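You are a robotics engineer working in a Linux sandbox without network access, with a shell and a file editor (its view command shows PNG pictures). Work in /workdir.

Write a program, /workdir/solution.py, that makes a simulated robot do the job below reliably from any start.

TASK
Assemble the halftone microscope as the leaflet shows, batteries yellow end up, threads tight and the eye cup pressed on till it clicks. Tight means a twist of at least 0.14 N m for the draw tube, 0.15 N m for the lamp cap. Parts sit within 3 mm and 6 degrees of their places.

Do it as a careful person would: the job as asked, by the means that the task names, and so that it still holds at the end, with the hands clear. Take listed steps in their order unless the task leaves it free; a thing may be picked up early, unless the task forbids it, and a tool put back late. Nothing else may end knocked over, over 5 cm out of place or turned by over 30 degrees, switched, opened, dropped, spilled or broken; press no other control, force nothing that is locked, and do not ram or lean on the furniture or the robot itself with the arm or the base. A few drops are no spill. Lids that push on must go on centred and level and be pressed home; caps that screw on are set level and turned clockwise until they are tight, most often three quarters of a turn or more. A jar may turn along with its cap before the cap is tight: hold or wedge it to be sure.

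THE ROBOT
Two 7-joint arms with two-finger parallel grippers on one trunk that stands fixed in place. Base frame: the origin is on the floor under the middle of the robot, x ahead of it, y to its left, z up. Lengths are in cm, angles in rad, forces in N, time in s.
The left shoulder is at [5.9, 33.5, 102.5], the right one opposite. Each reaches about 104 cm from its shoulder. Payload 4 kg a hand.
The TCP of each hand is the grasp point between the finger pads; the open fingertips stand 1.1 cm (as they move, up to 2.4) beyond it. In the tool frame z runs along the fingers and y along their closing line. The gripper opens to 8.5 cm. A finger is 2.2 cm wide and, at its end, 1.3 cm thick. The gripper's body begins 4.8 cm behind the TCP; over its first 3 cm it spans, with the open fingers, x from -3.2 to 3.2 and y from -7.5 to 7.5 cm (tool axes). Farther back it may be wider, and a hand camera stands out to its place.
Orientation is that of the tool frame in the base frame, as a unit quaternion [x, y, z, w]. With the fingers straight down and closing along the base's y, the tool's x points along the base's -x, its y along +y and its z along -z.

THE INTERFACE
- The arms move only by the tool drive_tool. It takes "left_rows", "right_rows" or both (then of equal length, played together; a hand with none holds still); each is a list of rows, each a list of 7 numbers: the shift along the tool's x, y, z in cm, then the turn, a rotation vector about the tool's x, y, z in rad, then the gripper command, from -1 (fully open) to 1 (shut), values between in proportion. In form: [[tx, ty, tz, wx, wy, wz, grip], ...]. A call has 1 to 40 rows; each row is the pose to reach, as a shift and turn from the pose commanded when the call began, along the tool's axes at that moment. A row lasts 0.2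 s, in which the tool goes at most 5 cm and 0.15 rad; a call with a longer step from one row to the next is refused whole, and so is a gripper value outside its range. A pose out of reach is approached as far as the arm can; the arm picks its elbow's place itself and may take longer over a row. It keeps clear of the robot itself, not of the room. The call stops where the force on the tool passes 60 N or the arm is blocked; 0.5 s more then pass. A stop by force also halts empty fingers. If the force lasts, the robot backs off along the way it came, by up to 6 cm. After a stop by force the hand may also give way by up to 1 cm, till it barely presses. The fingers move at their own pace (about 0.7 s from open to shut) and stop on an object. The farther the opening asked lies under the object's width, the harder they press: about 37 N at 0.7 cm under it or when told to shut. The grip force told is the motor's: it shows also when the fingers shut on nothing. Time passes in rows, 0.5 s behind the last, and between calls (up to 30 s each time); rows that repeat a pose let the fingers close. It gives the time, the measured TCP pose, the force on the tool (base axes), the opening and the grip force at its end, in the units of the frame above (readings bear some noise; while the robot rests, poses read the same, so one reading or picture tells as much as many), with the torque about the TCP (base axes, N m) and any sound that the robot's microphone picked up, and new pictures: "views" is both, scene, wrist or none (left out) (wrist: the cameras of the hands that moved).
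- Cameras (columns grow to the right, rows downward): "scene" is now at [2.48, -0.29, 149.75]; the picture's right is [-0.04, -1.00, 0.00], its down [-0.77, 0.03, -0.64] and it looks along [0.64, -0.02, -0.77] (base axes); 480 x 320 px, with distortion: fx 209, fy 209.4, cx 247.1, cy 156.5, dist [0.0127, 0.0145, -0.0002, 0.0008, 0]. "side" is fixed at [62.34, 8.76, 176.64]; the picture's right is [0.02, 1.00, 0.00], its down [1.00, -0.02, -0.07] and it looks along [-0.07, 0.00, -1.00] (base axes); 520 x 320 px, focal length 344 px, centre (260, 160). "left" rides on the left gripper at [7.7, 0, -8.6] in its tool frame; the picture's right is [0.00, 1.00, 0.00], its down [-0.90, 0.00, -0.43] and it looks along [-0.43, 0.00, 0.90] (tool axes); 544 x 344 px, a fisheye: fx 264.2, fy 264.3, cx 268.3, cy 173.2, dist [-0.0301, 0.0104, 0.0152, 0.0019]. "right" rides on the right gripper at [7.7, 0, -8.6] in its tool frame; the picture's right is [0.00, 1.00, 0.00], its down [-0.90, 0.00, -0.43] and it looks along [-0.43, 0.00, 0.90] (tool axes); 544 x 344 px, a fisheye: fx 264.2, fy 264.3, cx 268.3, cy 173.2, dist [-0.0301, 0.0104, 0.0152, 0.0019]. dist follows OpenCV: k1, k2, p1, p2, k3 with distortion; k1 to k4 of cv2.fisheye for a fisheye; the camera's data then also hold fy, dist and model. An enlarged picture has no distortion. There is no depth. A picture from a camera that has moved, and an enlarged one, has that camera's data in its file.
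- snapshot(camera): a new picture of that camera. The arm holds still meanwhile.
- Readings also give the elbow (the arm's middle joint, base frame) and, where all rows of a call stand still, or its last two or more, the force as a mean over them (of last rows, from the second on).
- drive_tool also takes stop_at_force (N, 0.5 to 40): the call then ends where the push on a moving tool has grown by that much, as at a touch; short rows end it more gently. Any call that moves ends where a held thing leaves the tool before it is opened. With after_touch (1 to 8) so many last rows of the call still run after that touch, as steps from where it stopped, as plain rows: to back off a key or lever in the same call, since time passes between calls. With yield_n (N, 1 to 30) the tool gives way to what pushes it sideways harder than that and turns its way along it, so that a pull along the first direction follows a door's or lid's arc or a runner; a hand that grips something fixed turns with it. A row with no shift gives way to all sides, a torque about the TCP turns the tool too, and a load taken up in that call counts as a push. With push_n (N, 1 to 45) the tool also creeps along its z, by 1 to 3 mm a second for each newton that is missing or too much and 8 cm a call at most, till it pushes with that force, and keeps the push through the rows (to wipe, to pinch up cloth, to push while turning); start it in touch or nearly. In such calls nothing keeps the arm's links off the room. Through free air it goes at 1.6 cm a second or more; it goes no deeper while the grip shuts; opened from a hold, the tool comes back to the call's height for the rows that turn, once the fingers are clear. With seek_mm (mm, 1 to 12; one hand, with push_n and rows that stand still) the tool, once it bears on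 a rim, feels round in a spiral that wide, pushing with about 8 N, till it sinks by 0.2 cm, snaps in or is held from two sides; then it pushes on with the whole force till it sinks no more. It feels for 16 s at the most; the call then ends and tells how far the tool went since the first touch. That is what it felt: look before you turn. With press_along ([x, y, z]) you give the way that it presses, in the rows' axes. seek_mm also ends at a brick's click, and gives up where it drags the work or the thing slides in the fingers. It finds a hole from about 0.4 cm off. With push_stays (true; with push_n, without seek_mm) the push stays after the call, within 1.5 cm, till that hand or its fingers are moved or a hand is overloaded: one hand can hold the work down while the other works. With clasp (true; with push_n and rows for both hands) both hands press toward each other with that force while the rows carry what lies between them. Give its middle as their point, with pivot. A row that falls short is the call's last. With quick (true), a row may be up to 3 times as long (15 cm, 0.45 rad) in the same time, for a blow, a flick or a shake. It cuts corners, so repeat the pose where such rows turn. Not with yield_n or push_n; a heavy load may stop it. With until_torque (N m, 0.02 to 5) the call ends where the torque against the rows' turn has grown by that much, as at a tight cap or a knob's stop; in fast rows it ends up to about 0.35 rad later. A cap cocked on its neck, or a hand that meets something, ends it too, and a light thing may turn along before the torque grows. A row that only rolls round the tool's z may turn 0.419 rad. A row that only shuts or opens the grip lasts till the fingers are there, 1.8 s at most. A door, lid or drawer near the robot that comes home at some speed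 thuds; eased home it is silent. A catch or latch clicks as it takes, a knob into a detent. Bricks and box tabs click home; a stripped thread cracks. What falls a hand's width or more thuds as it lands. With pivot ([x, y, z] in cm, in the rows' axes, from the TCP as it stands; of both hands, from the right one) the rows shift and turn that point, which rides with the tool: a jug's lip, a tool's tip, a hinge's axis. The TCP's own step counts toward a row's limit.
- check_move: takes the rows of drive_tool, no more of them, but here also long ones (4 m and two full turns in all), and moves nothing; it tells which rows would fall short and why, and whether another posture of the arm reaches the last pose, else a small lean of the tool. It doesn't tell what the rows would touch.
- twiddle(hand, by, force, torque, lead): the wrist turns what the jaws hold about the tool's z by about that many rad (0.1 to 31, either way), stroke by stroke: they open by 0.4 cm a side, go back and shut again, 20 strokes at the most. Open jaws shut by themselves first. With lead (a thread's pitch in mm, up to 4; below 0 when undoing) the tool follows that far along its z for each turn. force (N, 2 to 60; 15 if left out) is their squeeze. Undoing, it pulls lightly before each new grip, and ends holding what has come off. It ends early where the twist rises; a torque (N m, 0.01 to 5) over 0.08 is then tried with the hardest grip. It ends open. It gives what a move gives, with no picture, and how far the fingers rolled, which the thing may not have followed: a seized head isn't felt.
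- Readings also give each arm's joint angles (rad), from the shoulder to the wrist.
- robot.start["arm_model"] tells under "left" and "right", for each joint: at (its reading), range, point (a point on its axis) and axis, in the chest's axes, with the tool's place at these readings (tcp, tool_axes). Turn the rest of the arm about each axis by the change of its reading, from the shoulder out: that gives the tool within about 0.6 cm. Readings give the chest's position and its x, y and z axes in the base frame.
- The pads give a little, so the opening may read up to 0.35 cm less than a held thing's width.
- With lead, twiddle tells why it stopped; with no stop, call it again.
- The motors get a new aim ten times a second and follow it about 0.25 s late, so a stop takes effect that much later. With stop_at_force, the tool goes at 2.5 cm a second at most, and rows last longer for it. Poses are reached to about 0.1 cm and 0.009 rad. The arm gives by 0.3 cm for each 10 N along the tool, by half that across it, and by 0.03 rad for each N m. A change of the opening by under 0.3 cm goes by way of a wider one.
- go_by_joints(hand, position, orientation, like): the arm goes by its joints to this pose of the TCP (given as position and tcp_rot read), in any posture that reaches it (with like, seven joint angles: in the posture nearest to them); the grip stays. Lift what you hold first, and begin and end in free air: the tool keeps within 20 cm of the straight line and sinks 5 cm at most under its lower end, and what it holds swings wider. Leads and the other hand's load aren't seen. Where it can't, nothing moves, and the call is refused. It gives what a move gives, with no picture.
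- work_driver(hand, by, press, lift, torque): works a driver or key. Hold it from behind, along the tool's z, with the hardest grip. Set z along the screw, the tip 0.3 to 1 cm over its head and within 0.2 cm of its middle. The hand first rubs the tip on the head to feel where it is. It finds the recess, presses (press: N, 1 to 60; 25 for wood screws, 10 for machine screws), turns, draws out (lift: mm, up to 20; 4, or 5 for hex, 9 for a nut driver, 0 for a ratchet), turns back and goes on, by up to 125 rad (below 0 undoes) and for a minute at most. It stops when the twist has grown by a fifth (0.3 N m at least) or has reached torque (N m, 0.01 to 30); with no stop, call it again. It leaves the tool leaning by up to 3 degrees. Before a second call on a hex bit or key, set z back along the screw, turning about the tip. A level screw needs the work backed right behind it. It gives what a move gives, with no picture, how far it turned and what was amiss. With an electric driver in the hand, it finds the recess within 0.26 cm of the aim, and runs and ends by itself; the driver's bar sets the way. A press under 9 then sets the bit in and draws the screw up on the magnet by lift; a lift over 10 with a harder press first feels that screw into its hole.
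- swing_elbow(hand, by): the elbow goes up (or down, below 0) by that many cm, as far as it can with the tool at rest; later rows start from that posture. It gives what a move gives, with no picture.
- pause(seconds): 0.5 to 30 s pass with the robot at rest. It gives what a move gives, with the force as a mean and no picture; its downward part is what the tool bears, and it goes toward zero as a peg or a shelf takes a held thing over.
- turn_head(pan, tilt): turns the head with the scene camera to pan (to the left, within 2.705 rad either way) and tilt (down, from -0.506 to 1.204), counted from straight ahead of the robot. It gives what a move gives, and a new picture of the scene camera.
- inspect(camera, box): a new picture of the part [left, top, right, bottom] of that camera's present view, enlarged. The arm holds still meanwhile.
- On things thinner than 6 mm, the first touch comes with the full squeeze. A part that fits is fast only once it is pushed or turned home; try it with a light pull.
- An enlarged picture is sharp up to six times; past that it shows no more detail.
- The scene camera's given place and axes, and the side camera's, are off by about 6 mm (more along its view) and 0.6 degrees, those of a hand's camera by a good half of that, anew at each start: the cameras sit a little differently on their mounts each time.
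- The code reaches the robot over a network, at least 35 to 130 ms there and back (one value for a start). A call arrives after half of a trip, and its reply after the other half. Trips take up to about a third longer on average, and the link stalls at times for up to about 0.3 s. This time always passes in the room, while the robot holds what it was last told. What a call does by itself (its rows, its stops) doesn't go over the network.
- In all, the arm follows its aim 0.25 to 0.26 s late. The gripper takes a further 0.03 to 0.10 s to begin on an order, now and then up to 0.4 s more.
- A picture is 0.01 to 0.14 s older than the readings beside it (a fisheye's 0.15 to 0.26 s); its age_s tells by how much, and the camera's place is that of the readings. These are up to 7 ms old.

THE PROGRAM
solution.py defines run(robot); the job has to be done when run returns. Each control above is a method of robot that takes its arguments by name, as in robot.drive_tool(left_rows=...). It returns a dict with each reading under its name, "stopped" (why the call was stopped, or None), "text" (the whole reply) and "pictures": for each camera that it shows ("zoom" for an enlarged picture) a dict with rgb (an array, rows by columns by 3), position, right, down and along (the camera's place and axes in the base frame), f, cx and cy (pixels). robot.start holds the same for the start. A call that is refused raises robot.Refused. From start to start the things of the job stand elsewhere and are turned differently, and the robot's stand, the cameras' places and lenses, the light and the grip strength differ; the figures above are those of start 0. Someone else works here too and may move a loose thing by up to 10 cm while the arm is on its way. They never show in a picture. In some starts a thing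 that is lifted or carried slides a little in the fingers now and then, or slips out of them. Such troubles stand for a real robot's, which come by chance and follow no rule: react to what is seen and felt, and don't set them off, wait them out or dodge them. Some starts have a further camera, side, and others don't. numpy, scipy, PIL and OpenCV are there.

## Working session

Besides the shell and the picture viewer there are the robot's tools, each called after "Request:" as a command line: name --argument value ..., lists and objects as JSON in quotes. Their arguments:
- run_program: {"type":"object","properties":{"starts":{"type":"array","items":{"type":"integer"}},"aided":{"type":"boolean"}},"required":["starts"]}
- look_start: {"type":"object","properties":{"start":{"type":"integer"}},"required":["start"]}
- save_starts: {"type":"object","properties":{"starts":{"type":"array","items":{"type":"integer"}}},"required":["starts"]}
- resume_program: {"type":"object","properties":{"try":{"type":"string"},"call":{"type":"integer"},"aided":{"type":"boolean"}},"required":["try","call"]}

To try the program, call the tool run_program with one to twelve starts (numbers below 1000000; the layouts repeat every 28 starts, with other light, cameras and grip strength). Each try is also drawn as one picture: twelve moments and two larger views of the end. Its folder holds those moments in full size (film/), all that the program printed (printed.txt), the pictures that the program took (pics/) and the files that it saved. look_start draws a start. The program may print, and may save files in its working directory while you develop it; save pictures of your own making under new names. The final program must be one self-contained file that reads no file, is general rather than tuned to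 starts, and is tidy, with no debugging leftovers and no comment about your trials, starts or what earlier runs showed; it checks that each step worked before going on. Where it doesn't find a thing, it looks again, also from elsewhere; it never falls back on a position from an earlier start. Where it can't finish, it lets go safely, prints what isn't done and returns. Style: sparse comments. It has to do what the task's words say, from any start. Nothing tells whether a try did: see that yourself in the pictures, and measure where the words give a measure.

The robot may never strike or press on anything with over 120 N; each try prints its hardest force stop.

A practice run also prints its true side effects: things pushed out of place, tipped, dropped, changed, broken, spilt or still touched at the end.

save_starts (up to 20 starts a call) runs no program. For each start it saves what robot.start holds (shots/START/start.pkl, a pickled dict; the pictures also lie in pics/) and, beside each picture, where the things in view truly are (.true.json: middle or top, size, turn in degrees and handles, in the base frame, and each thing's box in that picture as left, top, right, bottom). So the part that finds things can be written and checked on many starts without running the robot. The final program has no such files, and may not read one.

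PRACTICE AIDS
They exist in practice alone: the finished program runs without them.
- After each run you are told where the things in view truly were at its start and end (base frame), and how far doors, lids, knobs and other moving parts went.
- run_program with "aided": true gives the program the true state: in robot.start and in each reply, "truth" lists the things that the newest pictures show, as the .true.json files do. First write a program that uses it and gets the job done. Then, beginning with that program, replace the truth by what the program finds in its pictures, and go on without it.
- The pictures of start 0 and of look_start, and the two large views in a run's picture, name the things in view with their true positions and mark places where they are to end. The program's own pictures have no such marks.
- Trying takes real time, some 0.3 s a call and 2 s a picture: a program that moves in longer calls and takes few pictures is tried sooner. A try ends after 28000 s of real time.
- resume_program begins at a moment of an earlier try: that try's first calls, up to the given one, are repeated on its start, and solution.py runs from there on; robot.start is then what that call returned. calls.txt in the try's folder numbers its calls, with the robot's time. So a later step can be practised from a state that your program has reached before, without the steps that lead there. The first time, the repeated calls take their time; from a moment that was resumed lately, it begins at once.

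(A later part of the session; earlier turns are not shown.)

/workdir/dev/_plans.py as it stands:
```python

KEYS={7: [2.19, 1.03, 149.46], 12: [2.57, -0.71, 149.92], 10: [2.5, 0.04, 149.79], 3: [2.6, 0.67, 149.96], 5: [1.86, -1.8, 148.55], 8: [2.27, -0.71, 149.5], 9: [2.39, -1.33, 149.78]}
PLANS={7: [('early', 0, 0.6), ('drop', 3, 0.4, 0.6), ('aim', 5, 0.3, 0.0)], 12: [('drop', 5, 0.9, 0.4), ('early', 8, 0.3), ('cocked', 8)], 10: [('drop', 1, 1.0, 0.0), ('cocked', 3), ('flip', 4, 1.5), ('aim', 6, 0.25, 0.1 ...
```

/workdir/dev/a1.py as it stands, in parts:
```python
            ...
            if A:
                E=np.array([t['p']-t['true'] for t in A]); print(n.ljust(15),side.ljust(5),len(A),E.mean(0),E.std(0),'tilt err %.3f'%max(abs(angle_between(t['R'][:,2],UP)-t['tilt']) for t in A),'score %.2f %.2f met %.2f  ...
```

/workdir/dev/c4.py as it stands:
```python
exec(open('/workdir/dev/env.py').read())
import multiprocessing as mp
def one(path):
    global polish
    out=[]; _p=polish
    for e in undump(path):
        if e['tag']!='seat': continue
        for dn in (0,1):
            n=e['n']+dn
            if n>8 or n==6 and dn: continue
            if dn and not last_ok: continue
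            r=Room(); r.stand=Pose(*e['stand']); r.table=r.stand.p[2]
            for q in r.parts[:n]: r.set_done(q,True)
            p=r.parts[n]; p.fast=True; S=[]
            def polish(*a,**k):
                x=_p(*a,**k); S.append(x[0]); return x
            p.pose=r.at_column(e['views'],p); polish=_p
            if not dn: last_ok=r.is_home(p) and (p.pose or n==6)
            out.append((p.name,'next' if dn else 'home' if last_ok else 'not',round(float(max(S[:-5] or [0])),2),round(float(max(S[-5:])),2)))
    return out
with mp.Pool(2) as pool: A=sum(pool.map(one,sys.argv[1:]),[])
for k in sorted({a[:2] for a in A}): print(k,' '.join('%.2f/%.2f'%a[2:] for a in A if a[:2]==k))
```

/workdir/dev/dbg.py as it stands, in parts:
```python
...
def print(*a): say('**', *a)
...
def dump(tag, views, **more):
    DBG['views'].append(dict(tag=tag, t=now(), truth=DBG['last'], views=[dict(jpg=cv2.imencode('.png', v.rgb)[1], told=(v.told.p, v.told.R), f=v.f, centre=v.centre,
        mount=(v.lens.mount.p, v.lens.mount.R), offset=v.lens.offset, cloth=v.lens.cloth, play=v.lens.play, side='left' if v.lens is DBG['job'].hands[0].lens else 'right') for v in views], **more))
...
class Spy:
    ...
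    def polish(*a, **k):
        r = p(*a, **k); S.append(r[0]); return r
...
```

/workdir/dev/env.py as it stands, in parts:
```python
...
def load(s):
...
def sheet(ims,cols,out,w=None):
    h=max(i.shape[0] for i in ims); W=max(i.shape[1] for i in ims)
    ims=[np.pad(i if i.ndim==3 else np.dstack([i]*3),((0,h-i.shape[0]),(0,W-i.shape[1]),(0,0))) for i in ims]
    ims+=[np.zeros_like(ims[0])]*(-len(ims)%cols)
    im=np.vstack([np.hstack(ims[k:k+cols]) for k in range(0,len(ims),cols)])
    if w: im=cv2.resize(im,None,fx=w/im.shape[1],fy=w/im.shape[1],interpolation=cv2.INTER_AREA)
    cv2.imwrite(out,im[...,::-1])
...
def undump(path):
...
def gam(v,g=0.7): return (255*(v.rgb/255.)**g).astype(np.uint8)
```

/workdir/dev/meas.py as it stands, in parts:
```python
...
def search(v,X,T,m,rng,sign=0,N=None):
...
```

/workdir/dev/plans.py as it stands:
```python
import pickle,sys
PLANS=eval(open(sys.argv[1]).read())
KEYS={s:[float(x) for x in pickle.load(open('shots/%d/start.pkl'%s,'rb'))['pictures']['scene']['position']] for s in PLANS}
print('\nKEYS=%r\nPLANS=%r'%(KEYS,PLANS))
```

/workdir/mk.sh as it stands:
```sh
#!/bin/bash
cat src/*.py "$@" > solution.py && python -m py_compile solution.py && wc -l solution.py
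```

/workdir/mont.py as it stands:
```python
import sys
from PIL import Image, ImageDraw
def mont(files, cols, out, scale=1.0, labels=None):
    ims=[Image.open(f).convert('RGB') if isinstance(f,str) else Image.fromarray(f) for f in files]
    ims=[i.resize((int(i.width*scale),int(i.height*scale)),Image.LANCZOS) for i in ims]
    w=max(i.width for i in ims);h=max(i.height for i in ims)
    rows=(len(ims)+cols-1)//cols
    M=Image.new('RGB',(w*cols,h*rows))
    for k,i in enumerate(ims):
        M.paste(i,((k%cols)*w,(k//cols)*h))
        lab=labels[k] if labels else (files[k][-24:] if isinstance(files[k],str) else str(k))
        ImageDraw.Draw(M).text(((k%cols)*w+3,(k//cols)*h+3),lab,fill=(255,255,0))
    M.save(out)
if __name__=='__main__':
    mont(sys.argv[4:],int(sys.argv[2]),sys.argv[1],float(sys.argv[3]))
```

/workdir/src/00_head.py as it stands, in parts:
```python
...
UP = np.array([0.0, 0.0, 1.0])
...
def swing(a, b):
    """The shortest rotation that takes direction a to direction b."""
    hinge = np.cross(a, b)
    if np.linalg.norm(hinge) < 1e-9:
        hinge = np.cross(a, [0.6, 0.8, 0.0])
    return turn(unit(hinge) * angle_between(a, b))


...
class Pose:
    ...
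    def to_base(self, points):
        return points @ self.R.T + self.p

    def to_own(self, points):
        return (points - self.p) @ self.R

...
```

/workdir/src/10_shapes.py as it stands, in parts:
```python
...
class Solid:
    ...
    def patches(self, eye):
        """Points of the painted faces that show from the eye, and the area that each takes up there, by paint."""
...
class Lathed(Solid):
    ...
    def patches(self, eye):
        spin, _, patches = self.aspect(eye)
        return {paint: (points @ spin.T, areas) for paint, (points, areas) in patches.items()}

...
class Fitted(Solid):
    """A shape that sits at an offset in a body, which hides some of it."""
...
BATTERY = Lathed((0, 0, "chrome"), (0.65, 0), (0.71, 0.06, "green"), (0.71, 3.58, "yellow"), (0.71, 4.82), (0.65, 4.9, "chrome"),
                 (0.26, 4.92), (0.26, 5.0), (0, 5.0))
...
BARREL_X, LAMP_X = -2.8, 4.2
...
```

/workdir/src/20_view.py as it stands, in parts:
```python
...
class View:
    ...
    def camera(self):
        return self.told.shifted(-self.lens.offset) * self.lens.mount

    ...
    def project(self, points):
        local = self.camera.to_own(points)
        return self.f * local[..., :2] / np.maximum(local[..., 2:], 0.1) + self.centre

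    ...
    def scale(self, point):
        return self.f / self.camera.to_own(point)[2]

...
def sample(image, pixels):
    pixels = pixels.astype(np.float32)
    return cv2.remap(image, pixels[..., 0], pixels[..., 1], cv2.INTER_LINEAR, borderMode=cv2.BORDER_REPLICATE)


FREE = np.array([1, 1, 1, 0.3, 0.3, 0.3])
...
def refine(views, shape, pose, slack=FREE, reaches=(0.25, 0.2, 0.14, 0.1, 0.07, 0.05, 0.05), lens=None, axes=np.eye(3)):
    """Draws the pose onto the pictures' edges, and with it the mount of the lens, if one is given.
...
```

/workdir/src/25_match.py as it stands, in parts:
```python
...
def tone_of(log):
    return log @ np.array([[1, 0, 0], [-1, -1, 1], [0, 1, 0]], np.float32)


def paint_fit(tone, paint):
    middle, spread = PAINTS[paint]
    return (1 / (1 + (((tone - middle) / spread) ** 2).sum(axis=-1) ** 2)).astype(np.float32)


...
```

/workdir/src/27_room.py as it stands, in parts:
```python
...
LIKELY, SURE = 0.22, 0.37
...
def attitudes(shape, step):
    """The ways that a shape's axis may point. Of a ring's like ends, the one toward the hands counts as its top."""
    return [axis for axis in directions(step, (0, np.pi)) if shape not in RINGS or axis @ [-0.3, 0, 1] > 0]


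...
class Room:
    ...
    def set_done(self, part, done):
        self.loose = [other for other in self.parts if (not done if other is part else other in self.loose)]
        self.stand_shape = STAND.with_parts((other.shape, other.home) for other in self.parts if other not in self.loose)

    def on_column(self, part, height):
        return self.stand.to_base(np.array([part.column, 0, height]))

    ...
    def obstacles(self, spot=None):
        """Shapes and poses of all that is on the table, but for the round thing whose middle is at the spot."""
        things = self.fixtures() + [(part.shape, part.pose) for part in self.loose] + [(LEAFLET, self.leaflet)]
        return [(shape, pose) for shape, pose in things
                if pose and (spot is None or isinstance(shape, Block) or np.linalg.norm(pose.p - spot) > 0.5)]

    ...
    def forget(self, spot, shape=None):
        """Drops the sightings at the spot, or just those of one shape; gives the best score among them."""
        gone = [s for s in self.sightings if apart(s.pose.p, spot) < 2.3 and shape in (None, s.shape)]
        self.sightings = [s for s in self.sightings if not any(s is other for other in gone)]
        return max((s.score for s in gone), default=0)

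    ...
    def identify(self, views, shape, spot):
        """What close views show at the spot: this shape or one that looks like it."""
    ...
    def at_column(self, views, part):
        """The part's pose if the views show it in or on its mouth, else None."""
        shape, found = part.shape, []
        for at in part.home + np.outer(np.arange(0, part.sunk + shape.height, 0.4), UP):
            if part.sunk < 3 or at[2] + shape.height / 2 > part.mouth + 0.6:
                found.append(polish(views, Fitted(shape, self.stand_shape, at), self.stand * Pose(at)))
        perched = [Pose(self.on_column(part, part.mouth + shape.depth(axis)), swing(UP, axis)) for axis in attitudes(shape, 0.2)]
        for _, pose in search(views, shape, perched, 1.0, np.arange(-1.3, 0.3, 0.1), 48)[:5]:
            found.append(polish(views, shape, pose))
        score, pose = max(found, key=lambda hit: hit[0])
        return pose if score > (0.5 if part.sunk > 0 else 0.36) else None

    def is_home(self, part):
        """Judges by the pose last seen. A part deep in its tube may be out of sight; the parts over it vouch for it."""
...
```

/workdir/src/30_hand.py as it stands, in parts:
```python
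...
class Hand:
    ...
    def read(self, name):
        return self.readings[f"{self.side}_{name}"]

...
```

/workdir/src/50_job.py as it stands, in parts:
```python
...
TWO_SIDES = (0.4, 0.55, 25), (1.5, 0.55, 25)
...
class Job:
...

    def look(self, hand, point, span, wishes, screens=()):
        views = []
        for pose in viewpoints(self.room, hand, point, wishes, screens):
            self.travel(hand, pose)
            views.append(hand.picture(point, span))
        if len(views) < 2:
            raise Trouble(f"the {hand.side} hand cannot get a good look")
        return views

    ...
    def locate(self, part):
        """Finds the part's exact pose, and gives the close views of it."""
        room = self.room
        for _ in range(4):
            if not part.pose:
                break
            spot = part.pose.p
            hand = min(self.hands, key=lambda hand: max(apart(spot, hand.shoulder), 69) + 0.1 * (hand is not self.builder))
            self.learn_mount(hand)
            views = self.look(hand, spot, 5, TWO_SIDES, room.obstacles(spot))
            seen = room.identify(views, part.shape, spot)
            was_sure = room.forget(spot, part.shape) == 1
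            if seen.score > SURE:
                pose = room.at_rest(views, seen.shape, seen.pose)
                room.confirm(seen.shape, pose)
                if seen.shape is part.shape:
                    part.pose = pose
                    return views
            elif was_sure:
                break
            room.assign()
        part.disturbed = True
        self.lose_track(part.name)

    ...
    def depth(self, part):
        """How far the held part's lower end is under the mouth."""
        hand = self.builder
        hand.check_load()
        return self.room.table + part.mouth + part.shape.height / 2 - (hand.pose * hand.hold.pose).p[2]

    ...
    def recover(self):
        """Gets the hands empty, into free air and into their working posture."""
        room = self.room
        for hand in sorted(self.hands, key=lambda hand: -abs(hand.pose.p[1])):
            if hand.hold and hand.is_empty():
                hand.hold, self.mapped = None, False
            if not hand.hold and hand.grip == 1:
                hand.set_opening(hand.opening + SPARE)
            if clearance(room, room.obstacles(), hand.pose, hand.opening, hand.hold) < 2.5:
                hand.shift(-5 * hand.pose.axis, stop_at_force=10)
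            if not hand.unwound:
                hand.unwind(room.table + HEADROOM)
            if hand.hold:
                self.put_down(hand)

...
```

View /workdir/v/f1.png

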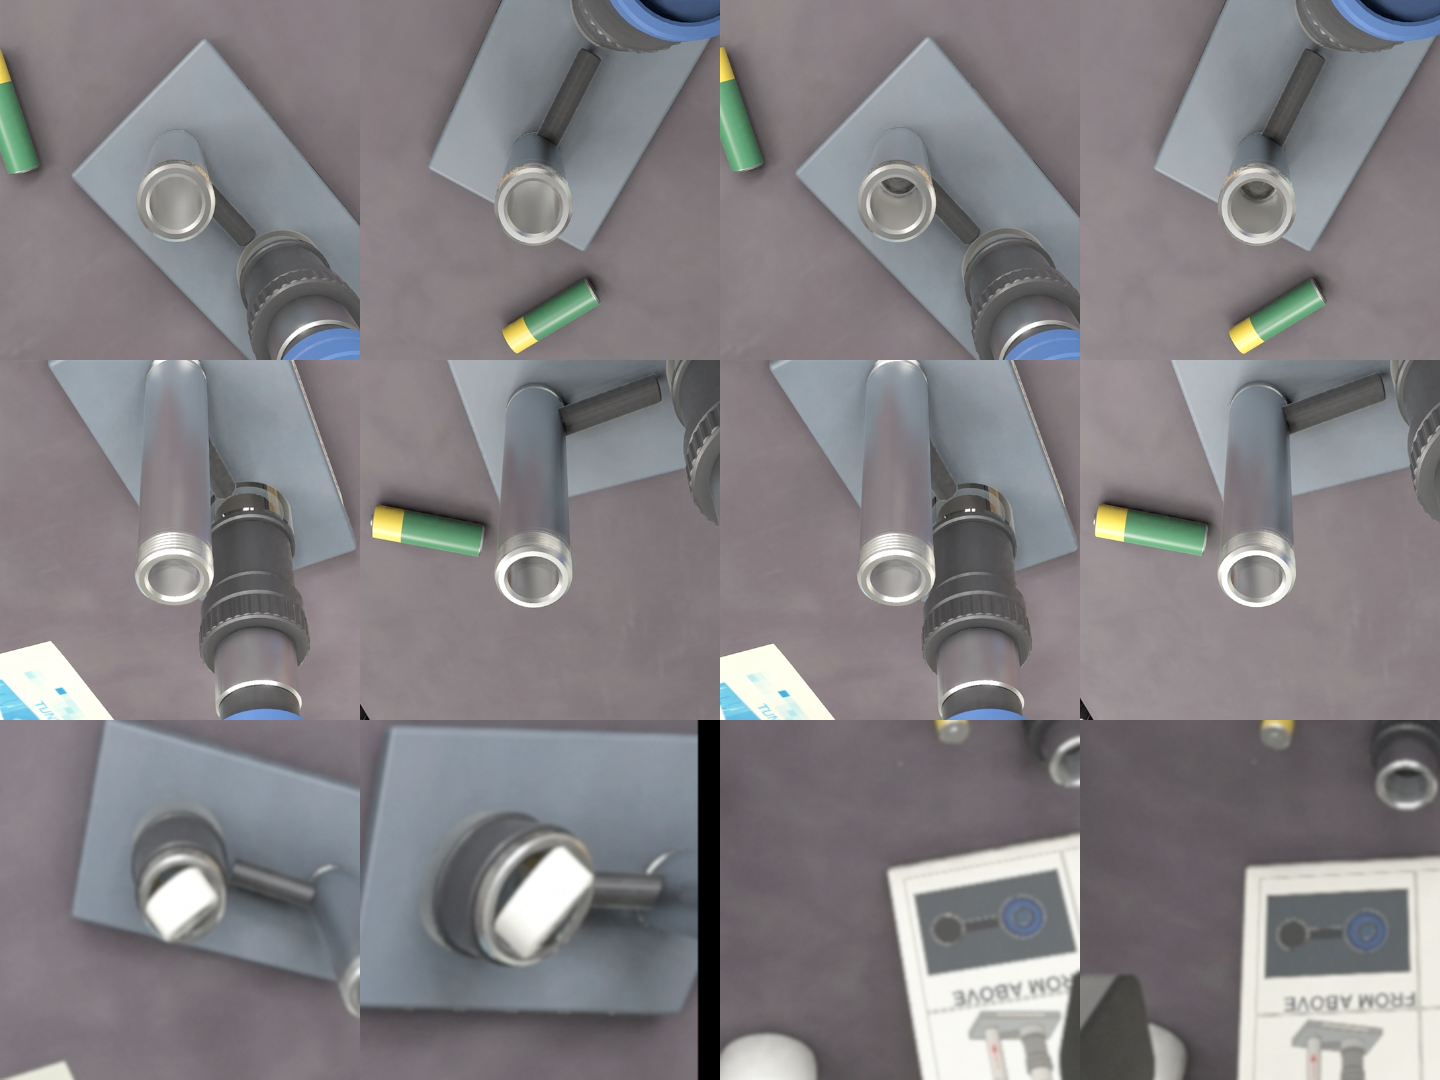

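```bash
cd /workdir && time OMP_NUM_THREADS=1 timeout 570 python dev/c4.py runs/025_start{43,10,11,16,19,71}/views.pkl runs/027_start{7,12,3}/views.pkl 2>&1 | cut -c1-330
```

```text
('draw tube', 'home') 0.63/0.62 0.59/0.59 0.63/0.63 0.61/0.61 0.59/0.60 0.62/0.62 0.60/0.59 0.58/0.58 0.62/0.62
('draw tube', 'next') 0.10/0.14 0.09/0.14 0.09/0.14 0.10/0.15 0.07/0.13 0.10/0.15 0.06/0.12 0.11/0.14 0.09/0.15
('eye cup', 'home') 0.74/0.73 0.74/0.73 0.73/0.72 0.74/0.74 0.74/0.73 0.74/0.72 0.72/0.71 0.72/0.71 0.72/0.71 0.74/0.73 0.75/0.74 0.75/0.74 0.75/0.74 0.72/0.71 0.74/0.73 0.75/0.74 0.74/0.73 0.70/0.69 0.73/0.73
('eye cup', 'next') 0.03/0.07 0.03/0.06 0.03/0.06 0.02/0.06 0.02/0.07 0.03/0.07 0.03/0.06 0.04/0.12 0.02/0.08
('eyepiece', 'home') 0.77/0.62 0.77/0.34 0.76/0.32 0.69/0.32 0.77/0.32 0.77/0.62 0.77/0.32 0.70/0.33 0.72/0.31
('eyepiece', 'next') 0.13/0.20 0.12/0.19 0.11/0.20 0.13/0.19 0.12/0.23 0.12/0.23 0.12/0.19 0.12/0.23 0.14/0.21
('first battery', 'home') 0.36/0.39 0.34/0.35 0.31/0.36 0.36/0.37 0.37/0.43 0.37/0.39 0.31/0.33 0.31/0.39 0.31/0.38
('lamp cap', 'home') 0.66/0.67 0.63/0.63 0.64/0.64 0.62/0.62 0.60/0.60 0.67/0.67 0.63/0.63 0.63/0.63 0.64/0.63 0.66/0.66
('lamp cap', 'next') 0.08/0.13 0.09/0.15 0.08/0.18 0.11/0.14 0.14/0.18 0.09/0.14 0.06/0.12 0.08/0.14 0.08/0.14
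('lamp cap', 'not') 0.10/0.13 0.62/0.62
('objective lens', 'home') 0.62/0.30 0.68/0.37 0.71/0.34 0.65/0.28 0.73/0.30 0.57/0.28 0.66/0.31 0.69/0.32 0.63/0.31
('objective lens', 'not') 0.21/0.18 0.36/0.67 0.21/0.17 0.35/0.58 0.21/0.18
('scale ring', 'home') 0.78/0.57 0.73/0.54 0.73/0.53 0.74/0.53 0.79/0.57 0.77/0.57 0.73/0.53 0.70/0.52 0.78/0.57
('scale ring', 'next') 0.22/0.24 0.27/0.27 0.26/0.27 0.25/0.26 0.24/0.25 0.23/0.24 0.25/0.27 0.24/0.24 0.26/0.26
('scale ring', 'not') 0.14/0.18
('second battery', 'home') 0.56/0.32 0.51/0.32 0.44/0.33 0.51/0.35 0.52/0.28 0.55/0.28 0.48/0.30 0.54/0.33 0.50/0.32
('second battery', 'next') 0.38/0.39 0.38/0.35 0.31/0.36 0.34/0.37 0.38/0.43 0.39/0.39 0.32/0.33 0.33/0.39 0.32/0.38
('spacer ring', 'home') 0.61/0.42 0.56/0.46 0.59/0.42 0.59/0.45 0.61/0.43 0.62/0.42 0.61/0.47 0.58/0.45 0.59/0.46
('spacer ring', 'next') 0.30/0.37 0.35/0.40 0.32/0.36 0.29/0.35 0.30/0.35 0.31/0.35 0.30/0.35 0.35/0.36 0.30/0.35
real	7m12.324s
user	13m0.528s
sys	0m0.819s
```

```bash
cd /workdir && cat > dev/f2.py <<'E'
exec(open('/workdir/dev/env.py').read())
ims=[];keep=[]
for path in sorted(glob.glob('runs/02[457]_start*/views.pkl')):
    raw=[e for e in pickle.load(open(path,'rb')) if e['tag']=='seat' and 'battery' in e['part']]
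    for e in raw: e['run']=path
    keep+=raw
pickle.dump(keep,open('dev/batseats.pkl','wb'))
E=undump('dev/batseats.pkl')
print(len(E),[(e['run'][5:17],e['n']) for e in E])
for e in [e for e in E if e['n']==7][:24:2]:
    for v in e['views']:
        p=Pose(*e['stand']).to_base(np.array([LAMP_X,0,11.6])); c=np.rint(v.project(p)).astype(int); h=int(v.scale(p)*1.7)
        ims.append(cv2.resize(gam(v)[c[1]-h:c[1]+h,c[0]-h:c[0]+h],(180,180)))
sheet(ims,8,'v/f2.png')
E
OMP_NUM_THREADS=1 python dev/f2.py
```

```text
49 [('024_start14/', 6), ('024_start14/', 7), ('024_start2/v', 6), ('024_start2/v', 7), ('024_start3/v', 6), ('024_start3/v', 7), ('024_start4/v', 6), ('024_start4/v', 7), ('024_start5/v', 6), ('024_start5/v', 7), ('024_start7/v', 6), ('024_start7/v', 7), ('024_start9/v', 6), ('024_start9/v', 7), ('025_start10/', 6), ('025_start10/', 7), ('025_start11/', 6), ('025_start11/', 7), ('025_start16/', 6), ('025_start16/', 7), ('025_start19/', 6), ('025_start19/', 7), ('025_start36/', 6), ('025_start36/', 7), ('025_start42/', 6), ('025_start42/', 7), ('025_start43/', 6), ('025_start43/', 7), ('025_start71/', 6), ('025_start71/', 7), ('027_start12/', 6), ('027_start12/', 7), ('027_start3/v', 6), ('027_start3/v', 7), ('027_start7/v', 6), ('027_start7/v', 7), ('027_start8/v', 6), ('027_start8/v', 6), ('027_start8/v', 7), ('027_start8/v', 7), ('027_start8/v', 7), ('027_start8/v', 7), ('027_start8/v', 7), ('027_start8/v', 7), ('027_start8/v', 7), ('027_start8/v', 7), ('027_start8/v', 7), ('027_start8/v', 7), ('027_start8/v', 7)]
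```

View /workdir/v/f2.png

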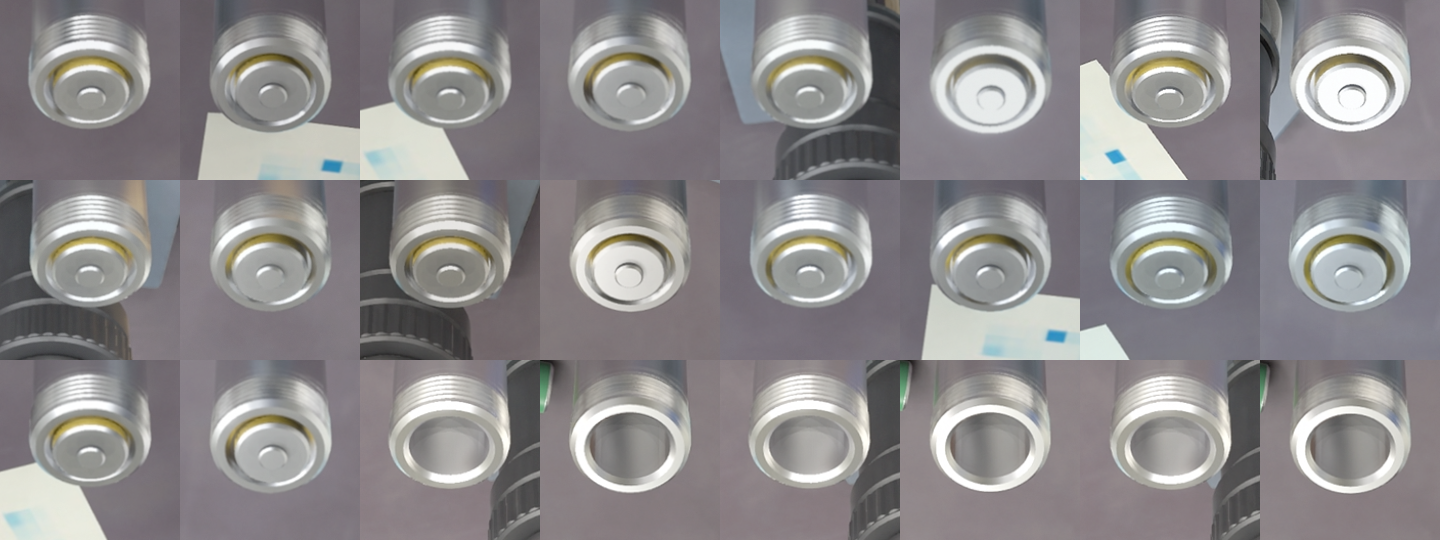

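```bash
cd /workdir && cat > dev/f3.py <<'E'
exec(open('/workdir/dev/env.py').read())
E=undump('dev/batseats.pkl')
for e in E[:40]:
    r=Room(); r.stand=Pose(*e['stand']); r.table=r.stand.p[2]
    for q in r.parts[:7]: r.set_done(q,True)
    p=r.parts[7]; F=Fitted(BATTERY,r.stand_shape,p.home)
    s,po=polish(e['views'],F,r.stand*Pose(p.home)); _,met=refine(e['views'],F,po)
    out=[]
    for v in e['views']:
        pts,ar=F.patches(po.to_own(v.camera.p))['yellow']
        t=tone_of(sample(v.log,v.project(po.to_base(pts))[None]))[0]-v.lens.cloth
        out+=[len(pts),paint_fit(t,'yellow').mean(),paint_fit(t,'gold').mean(),*np.median(t,axis=0)]
    print(e['run'][5:17],e['n'],'%.2f %.2f'%(s,met),np.round(out,2))
E
OMP_NUM_THREADS=1 python dev/f3.py
```

```text
024_start14/ 6 0.32 0.34 [52.    0.01  0.01 -0.1  -0.06  0.33 51.    0.01  0.01 -0.09 -0.08 -0.14]
024_start14/ 7 0.50 0.75 [38.    0.31  0.25  0.05 -0.79  0.27 38.    0.07  0.22  0.05 -0.65 -0.12]Traceback (most recent call last):
  File "/workdir/dev/f3.py", line 10, in <module>
    pts,ar=F.patches(po.to_own(v.camera.p))['yellow']
           ~~~~~~~~~~~~~~~~~~~~~~~~~~~~~~~~^^^^^^^^^^
KeyError: 'yellow'
```

```bash
cd /workdir && cat > dev/f3.py <<'E'
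exec(open('/workdir/dev/env.py').read())
E=undump('dev/batseats.pkl')
res={}
for e in E[:42]:
    r=Room(); r.stand=Pose(*e['stand']); r.table=r.stand.p[2]
    for q in r.parts[:7]: r.set_done(q,True)
    p=r.parts[7]; F=Fitted(BATTERY,r.stand_shape,p.home)
    s,po=polish(e['views'],F,r.stand*Pose(p.home)); _,met=refine(e['views'],F,po)
    g=np.dstack([*np.mgrid[-0.8:0.81:0.04,-0.8:0.81:0.04],np.zeros((41,41))]); m=np.hypot(g[...,0],g[...,1])<0.8
    out=[]
    for v in e['views']:
        t=tone_of(sample(v.log,v.project(r.on_column(p,p.mouth)+g)))[m]-v.lens.cloth
        out.append(np.maximum(paint_fit(t,'gold'),paint_fit(t,'yellow')).mean()); out.append(np.percentile(t[:,1],5))
    print(e['run'][5:17],e['n'],'%.2f %.2f'%(s,met),np.round(out,3))
E
OMP_NUM_THREADS=1 python dev/f3.py | sort -k2,2 -s
```

```text
024_start14/ 6 0.32 0.34 [ 0.01  -0.084  0.01  -0.114]
024_start2/v 6 0.32 0.34 [ 0.011 -0.117  0.011 -0.121]
024_start3/v 6 0.30 0.27 [ 0.012 -0.132  0.012 -0.127]
024_start4/v 6 0.28 0.31 [ 0.011 -0.106  0.011 -0.107]
024_start5/v 6 0.33 0.30 [ 0.01  -0.093  0.01  -0.102]
024_start7/v 6 0.31 0.33 [ 0.011 -0.111  0.011 -0.11 ]
024_start9/v 6 0.36 0.31 [ 0.01  -0.085  0.009 -0.091]
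025_start10/ 6 0.30 0.32 [ 0.011 -0.093  0.01  -0.107]
025_start11/ 6 0.27 0.32 [ 0.011 -0.128  0.01  -0.109]
025_start16/ 6 0.33 0.35 [ 0.012 -0.087  0.01  -0.104]
025_start19/ 6 0.33 0.31 [ 0.009 -0.088  0.009 -0.106]
025_start36/ 6 0.29 0.25 [ 0.01  -0.088  0.01  -0.099]
025_start42/ 6 0.35 0.37 [ 0.01  -0.081  0.01  -0.101]
025_start43/ 6 0.36 0.34 [ 0.01  -0.12   0.012 -0.287]
025_start71/ 6 0.35 0.35 [ 0.012 -0.283  0.01  -0.11 ]
027_start12/ 6 0.31 0.37 [ 0.012 -0.126  0.013 -0.138]
027_start3/v 6 0.31 0.29 [ 0.012 -0.134  0.012 -0.129]
027_start7/v 6 0.30 0.33 [ 0.011 -0.119  0.011 -0.112]
027_start8/v 6 0.38 0.35 [ 0.011 -0.087  0.01  -0.092]
027_start8/v 6 0.34 0.37 [ 0.011 -0.095  0.01  -0.101]
024_start14/ 7 0.50 0.75 [ 0.067 -0.84   0.034 -0.697]
024_start2/v 7 0.45 0.67 [ 0.086 -0.875  0.024 -0.493]
024_start3/v 7 0.49 0.68 [ 0.063 -0.88   0.029 -0.581]
024_start4/v 7 0.52 0.76 [ 0.036 -0.68   0.013 -0.264]
024_start5/v 7 0.55 0.74 [ 0.036 -0.707  0.014 -0.228]
024_start7/v 7 0.47 0.70 [ 0.081 -0.888  0.035 -0.541]
024_start9/v 7 0.52 0.79 [ 0.059 -0.817  0.018 -0.423]
025_start10/ 7 0.51 0.69 [ 0.05  -0.706  0.026 -0.467]
025_start11/ 7 0.44 0.66 [ 0.053 -0.79   0.035 -0.642]
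025_start16/ 7 0.51 0.76 [ 0.061 -0.814  0.017 -0.297]
025_start19/ 7 0.52 0.76 [ 0.045 -0.732  0.031 -0.56 ]
025_start36/ 7 0.55 0.76 [ 0.065 -0.769  0.021 -0.491]
025_start42/ 7 0.49 0.69 [ 0.052 -0.727  0.035 -0.636]
025_start43/ 7 0.56 0.72 [ 0.042 -0.698  0.034 -0.67 ]
025_start71/ 7 0.55 0.74 [ 0.064 -0.858  0.042 -0.783]
027_start12/ 7 0.54 0.76 [ 0.038 -0.742  0.014 -0.265]
027_start3/v 7 0.50 0.68 [ 0.061 -0.867  0.041 -0.714]
027_start7/v 7 0.48 0.68 [ 0.071 -0.885  0.025 -0.452]
027_start8/v 7 0.40 0.43 [ 0.011 -0.068  0.01  -0.088]
027_start8/v 7 0.39 0.39 [ 0.011 -0.076  0.01  -0.09 ]
027_start8/v 7 0.40 0.43 [ 0.011 -0.071  0.01  -0.092]
027_start8/v 7 0.40 0.39 [ 0.011 -0.074  0.01  -0.088]
```

```bash
cd /workdir && cat > dev/c5.py <<'E'
exec(open('/workdir/dev/env.py').read())
import multiprocessing as mp
def one(path):
    global polish
    out=[]; last_ok=False; count={}
    for e in undump(path):
        if e['tag']!='seat': continue
        count[e['n']]=count.get(e['n'],0)+1
        if count[e['n']]>3: continue
        for dn in (0,1):
            n=e['n']+dn
            if n>8 or n==6 and dn: continue
            if dn and (not last_ok or n not in (1,2,7)): continue
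            r=Room(); r.stand=Pose(*e['stand']); r.table=r.stand.p[2]
            for q in r.parts[:n]: r.set_done(q,True)
            p=r.parts[n]; p.fast=True; S=[]
            def polish(views, shape, pose, slack=FREE):
                pose, met = refine(views, shape, pose, slack)
                s=np.cbrt(search(views, shape, [pose], 0, [0.0], 70)[0][0] ** 2 * met); S.append((s,met)); return s,pose
            p.pose=r.at_column(e['views'],p)
            if not dn: last_ok=r.is_home(p) and (p.pose or n==6)
            out.append((p.name,'next' if dn else 'home' if last_ok else 'not',*map(float,max(S)),float(max(np.sqrt(a*b) for a,b in S)),path[5:16]))
    return out
with mp.Pool(2) as pool: A=sum(pool.map(one,sys.argv[1:],1),[])
pickle.dump(A,open('dev/c5.pkl','wb'))
for k in sorted({a[:2] for a in A}): print(k,' '.join('%.0f/%.0f/%.0f'%tuple(100*np.array(a[2:5])) for a in A if a[:2]==k))
E
time OMP_NUM_THREADS=1 timeout 575 python dev/c5.py runs/025_start{43,11,36,42}/views.pkl runs/027_start{7,3,5,8,9}/views.pkl 2>&1 | cut -c1-330
```

```text
('draw tube', 'home') 63/61/62 63/67/65 59/59/59 58/60/59 60/58/59 62/63/63 58/62/60 60/61/60 60/66/63
('draw tube', 'not') 62/63/63 15/20/17 62/66/64
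('eye cup', 'home') 74/69/71 74/69/71 74/70/72 74/68/71 74/72/73 73/71/72 74/71/72 74/70/72 75/73/74 72/64/68 74/70/72 70/62/66 73/70/72 74/73/74
('eyepiece', 'home') 77/76/76 76/77/76 69/74/72 71/74/73 77/80/78 72/71/71 70/78/74
('eyepiece', 'not') 26/20/23 25/20/23 27/20/23 28/23/26 30/22/25 28/22/25
('first battery', 'home') 39/40/39 36/33/35 40/39/39 37/34/36 33/32/36 38/36/37 37/35/36 42/40/42
('lamp cap', 'home') 67/68/67 64/68/66 55/62/58 63/62/62 63/64/64 66/66/66
('objective lens', 'home') 62/79/70 71/85/78 74/84/79 72/84/77 63/75/69 71/85/78 73/85/79 69/83/76
('objective lens', 'not') 21/44/30 67/85/75 21/46/31 58/82/69 21/43/30
('scale ring', 'home') 78/82/80 73/73/73 75/79/77 76/85/80 73/70/71 78/81/79 65/81/73 73/85/79 68/88/78
('scale ring', 'next') 24/44/32 27/49/37 27/50/37 27/50/37 27/50/37 26/49/36 25/49/35 28/54/39 25/53/36
('scale ring', 'not') 18/41/27
('second battery', 'home') 56/72/63 44/66/54 55/76/65 49/69/58 48/68/57 50/68/58
('second battery', 'next') 39/40/39 36/33/35 40/39/39 38/36/37 33/32/34 38/36/37 38/35/38 42/40/41
('second battery', 'not') 40/43/41 39/40/40 40/44/41
('spacer ring', 'home') 61/73/66 59/78/67 60/70/65 56/73/64 61/77/69 59/77/68 58/74/65 64/79/71 59/76/67
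('spacer ring', 'next') 37/46/41 36/44/40 40/47/43 40/46/43 35/43/41 37/45/41 41/46/44 35/43/40
('spacer ring', 'not') 38/42/41 66/60/63 36/45/40
real	5m30.243s
user	10m14.825s
sys	0m1.334s
```

```bash
cd /workdir && cp -r src src_bak5 && python - <<'E'
import re
def sub(f,a,b):
    s=open(f).read(); assert s.count(a)==1,(f,a,s.count(a)); open(f,'w').write(s.replace(a,b))
sub('src/25_match.py','''def polish(views, shape, pose, slack=FREE):
    """The pose drawn onto the edges, with a score of how well it then fits."""
    pose, met = refine(views, shape, pose, slack)
    return np.cbrt(search(views, shape, [pose], 0, [0.0], 70)[0][0] ** 2 * met), pose
''','''def polish(views, shape, pose, edge_weight=1 / 3):
    """The pose drawn onto the edges, with a score that blends its match and the share of its edges met."""
    pose, met = refine(views, shape, pose)
    return search(views, shape, [pose], 0, [0.0], 70)[0][0] ** (1 - edge_weight) * met ** edge_weight, pose
''')
sub('src/27_room.py','''        """The part's pose if the views show it in or on its mouth, else None."""
        shape, found = part.shape, []
        for at in part.home + np.outer(np.arange(0, part.sunk + shape.height, 0.4), UP):
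            if part.sunk < 3 or at[2] + shape.height / 2 > part.mouth + 0.6:
                found.append(polish(views, Fitted(shape, self.stand_shape, at), self.stand * Pose(at)))
        perched = [Pose(self.on_column(part, part.mouth + shape.depth(axis)), swing(UP, axis)) for axis in attitudes(shape, 0.2)]
        for _, pose in search(views, shape, perched, 1.0, np.arange(-1.3, 0.3, 0.1), 48)[:5]:
            found.append(polish(views, shape, pose))
        score, pose = max(found, key=lambda hit: hit[0])
        return pose if score > (0.5 if part.sunk > 0 else 0.36) else None
''','''        """The part's pose if the views show it in or on its mouth, else None. Amid bare metal, edges tell more than paint."""
        shape, guesses = part.shape, []
        for at in part.home + np.outer(np.arange(0, part.sunk + shape.height, 0.4), UP):
            if part.sunk < 3 or at[2] + shape.height / 2 > part.mouth + 0.6:
                guesses.append((Fitted(shape, self.stand_shape, at), self.stand * Pose(at)))
        perched = [Pose(self.on_column(part, part.mouth + shape.depth(axis)), swing(UP, axis)) for axis in attitudes(shape, 0.2)]
        guesses += [(shape, pose) for _, pose in search(views, shape, perched, 1.0, np.arange(-1.3, 0.3, 0.1), 48)[:5]]
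        score, pose = max((polish(views, *guess, edge_weight=2 / 3) for guess in guesses), key=lambda hit: hit[0])
        return pose if score > (0.42 if part.fast and part.sunk <= 0 else 0.49) else None
''')
sub('src/50_job.py','''    def look(self, hand, point, span, wishes, screens=()):
''','''    def look(self, hand, point, span, wishes, screens=(), least=2):
''')
sub('src/50_job.py','if len(views) < 2:','if len(views) < least:')
sub('src/50_job.py','''            views = self.look(hand, spot, 5, TWO_SIDES, room.obstacles(spot))
            seen = room.identify(views, part.shape, spot)
            was_sure = room.forget(spot, part.shape) == 1
            if seen.score > SURE:
''','''            views = self.look(hand, spot, 5, TWO_SIDES, room.obstacles(spot), least=0)
            was_sure = room.forget(spot, part.shape) == 1
            if views and (seen := room.identify(views, part.shape, spot)).score > SURE:
''')
sub('src/50_job.py','''                hand.hold, self.mapped = None, False
''','''                hand.hold.part.disturbed = True
                hand.hold, self.mapped = None, False
''')
E
grep -n "polish(" src/*.py dev/dbg.py; ls runs/025_start43; for s in 025_start43 025_start71; do grep -E "^ *[0-9]+ stand" runs/$s/log.txt | cut -c1-100; done; ls runs | grep -E "start(15|43|71)$"
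```

```text
src/25_match.py:102:def polish(views, shape, pose, edge_weight=1 / 3):
src/27_room.py:217:        return max((Sighting(*polish(views, s.shape, s.pose), s.shape) for s in found), key=lambda sighting: sighting.score)
src/27_room.py:236:        score, pose = max((polish(views, *guess, edge_weight=2 / 3) for guess in guesses), key=lambda hit: hit[0])
dev/dbg.py:124:    def polish(*a, **k):
calls.txt
film
film.png
log.txt
pics
printed.txt
solution.py
views.pkl
  96 stand [ 74.09 -26.55  73.97] no truth [ 0.1   0.25 -0.57]
 158 stand [ 71.46 -27.25  73.97] no truth [ 0.1   0.25 -0.57]
 390 stand [ 71.45 -27.26  73.97] no truth [ 0.1   0.25 -0.57]
 442 stand [ 70.95 -27.4   73.97] no truth [ 0.1   0.25 -0.57]
  95 stand [ 74.1  -26.57  73.98] no truth [ 0.15 -0.08 -0.43]
 156 stand [ 70.87 -27.3   73.98] no truth [ 0.15 -0.08 -0.43]
 574 stand [ 70.89 -27.3   73.98] no truth [ 0.15 -0.08 -0.43]
 954 stand [ 70.44 -27.44  73.98] no truth [ 0.15 -0.08 -0.43]
017_start15
021_start15
023_start15
024_start43
025_start43
025_start71
```

```bash
cd /workdir && sed -i 's/score > (0.42 if part.fast and part.sunk <= 0 else 0.49) else None/score > 0.48 else None/' src/27_room.py && grep -n "0.48" src/27_room.py && cat > dev/plan3.txt <<'E'
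{
10:[('drop',1,1.0,0.0),('cocked',3),('aim',6,0.25,0.1)],
8:[('early',6,0.5),('early',8,0.0)],
1:[('early',0,0.0),('early',2,0.0),('early',6,0.0)],
2:[('early',4,0.0),('early',7,0.0),('drop',5,0.5,0.0)],
13:[('drop',0,0.0,0.0),('drop',3,0.0,0.0),('drop',6,0.0,0.0)],
17:[('drop',2,0.6,0.0),('drop',4,0.3,0.0),('drop',7,0.7,0.0)],
18:[('drop',1,0.8,0.0),('drop',5,1.0,0.0),('drop',8,1.0,0.0)],
}
E
python dev/plans.py dev/plan3.txt > dev/_plans.py; ./mk.sh dev/dbg.py dev/_plans.py dev/inj.py
```

```text
237:        return pose if score > 0.48 else None
1888 solution.py
```

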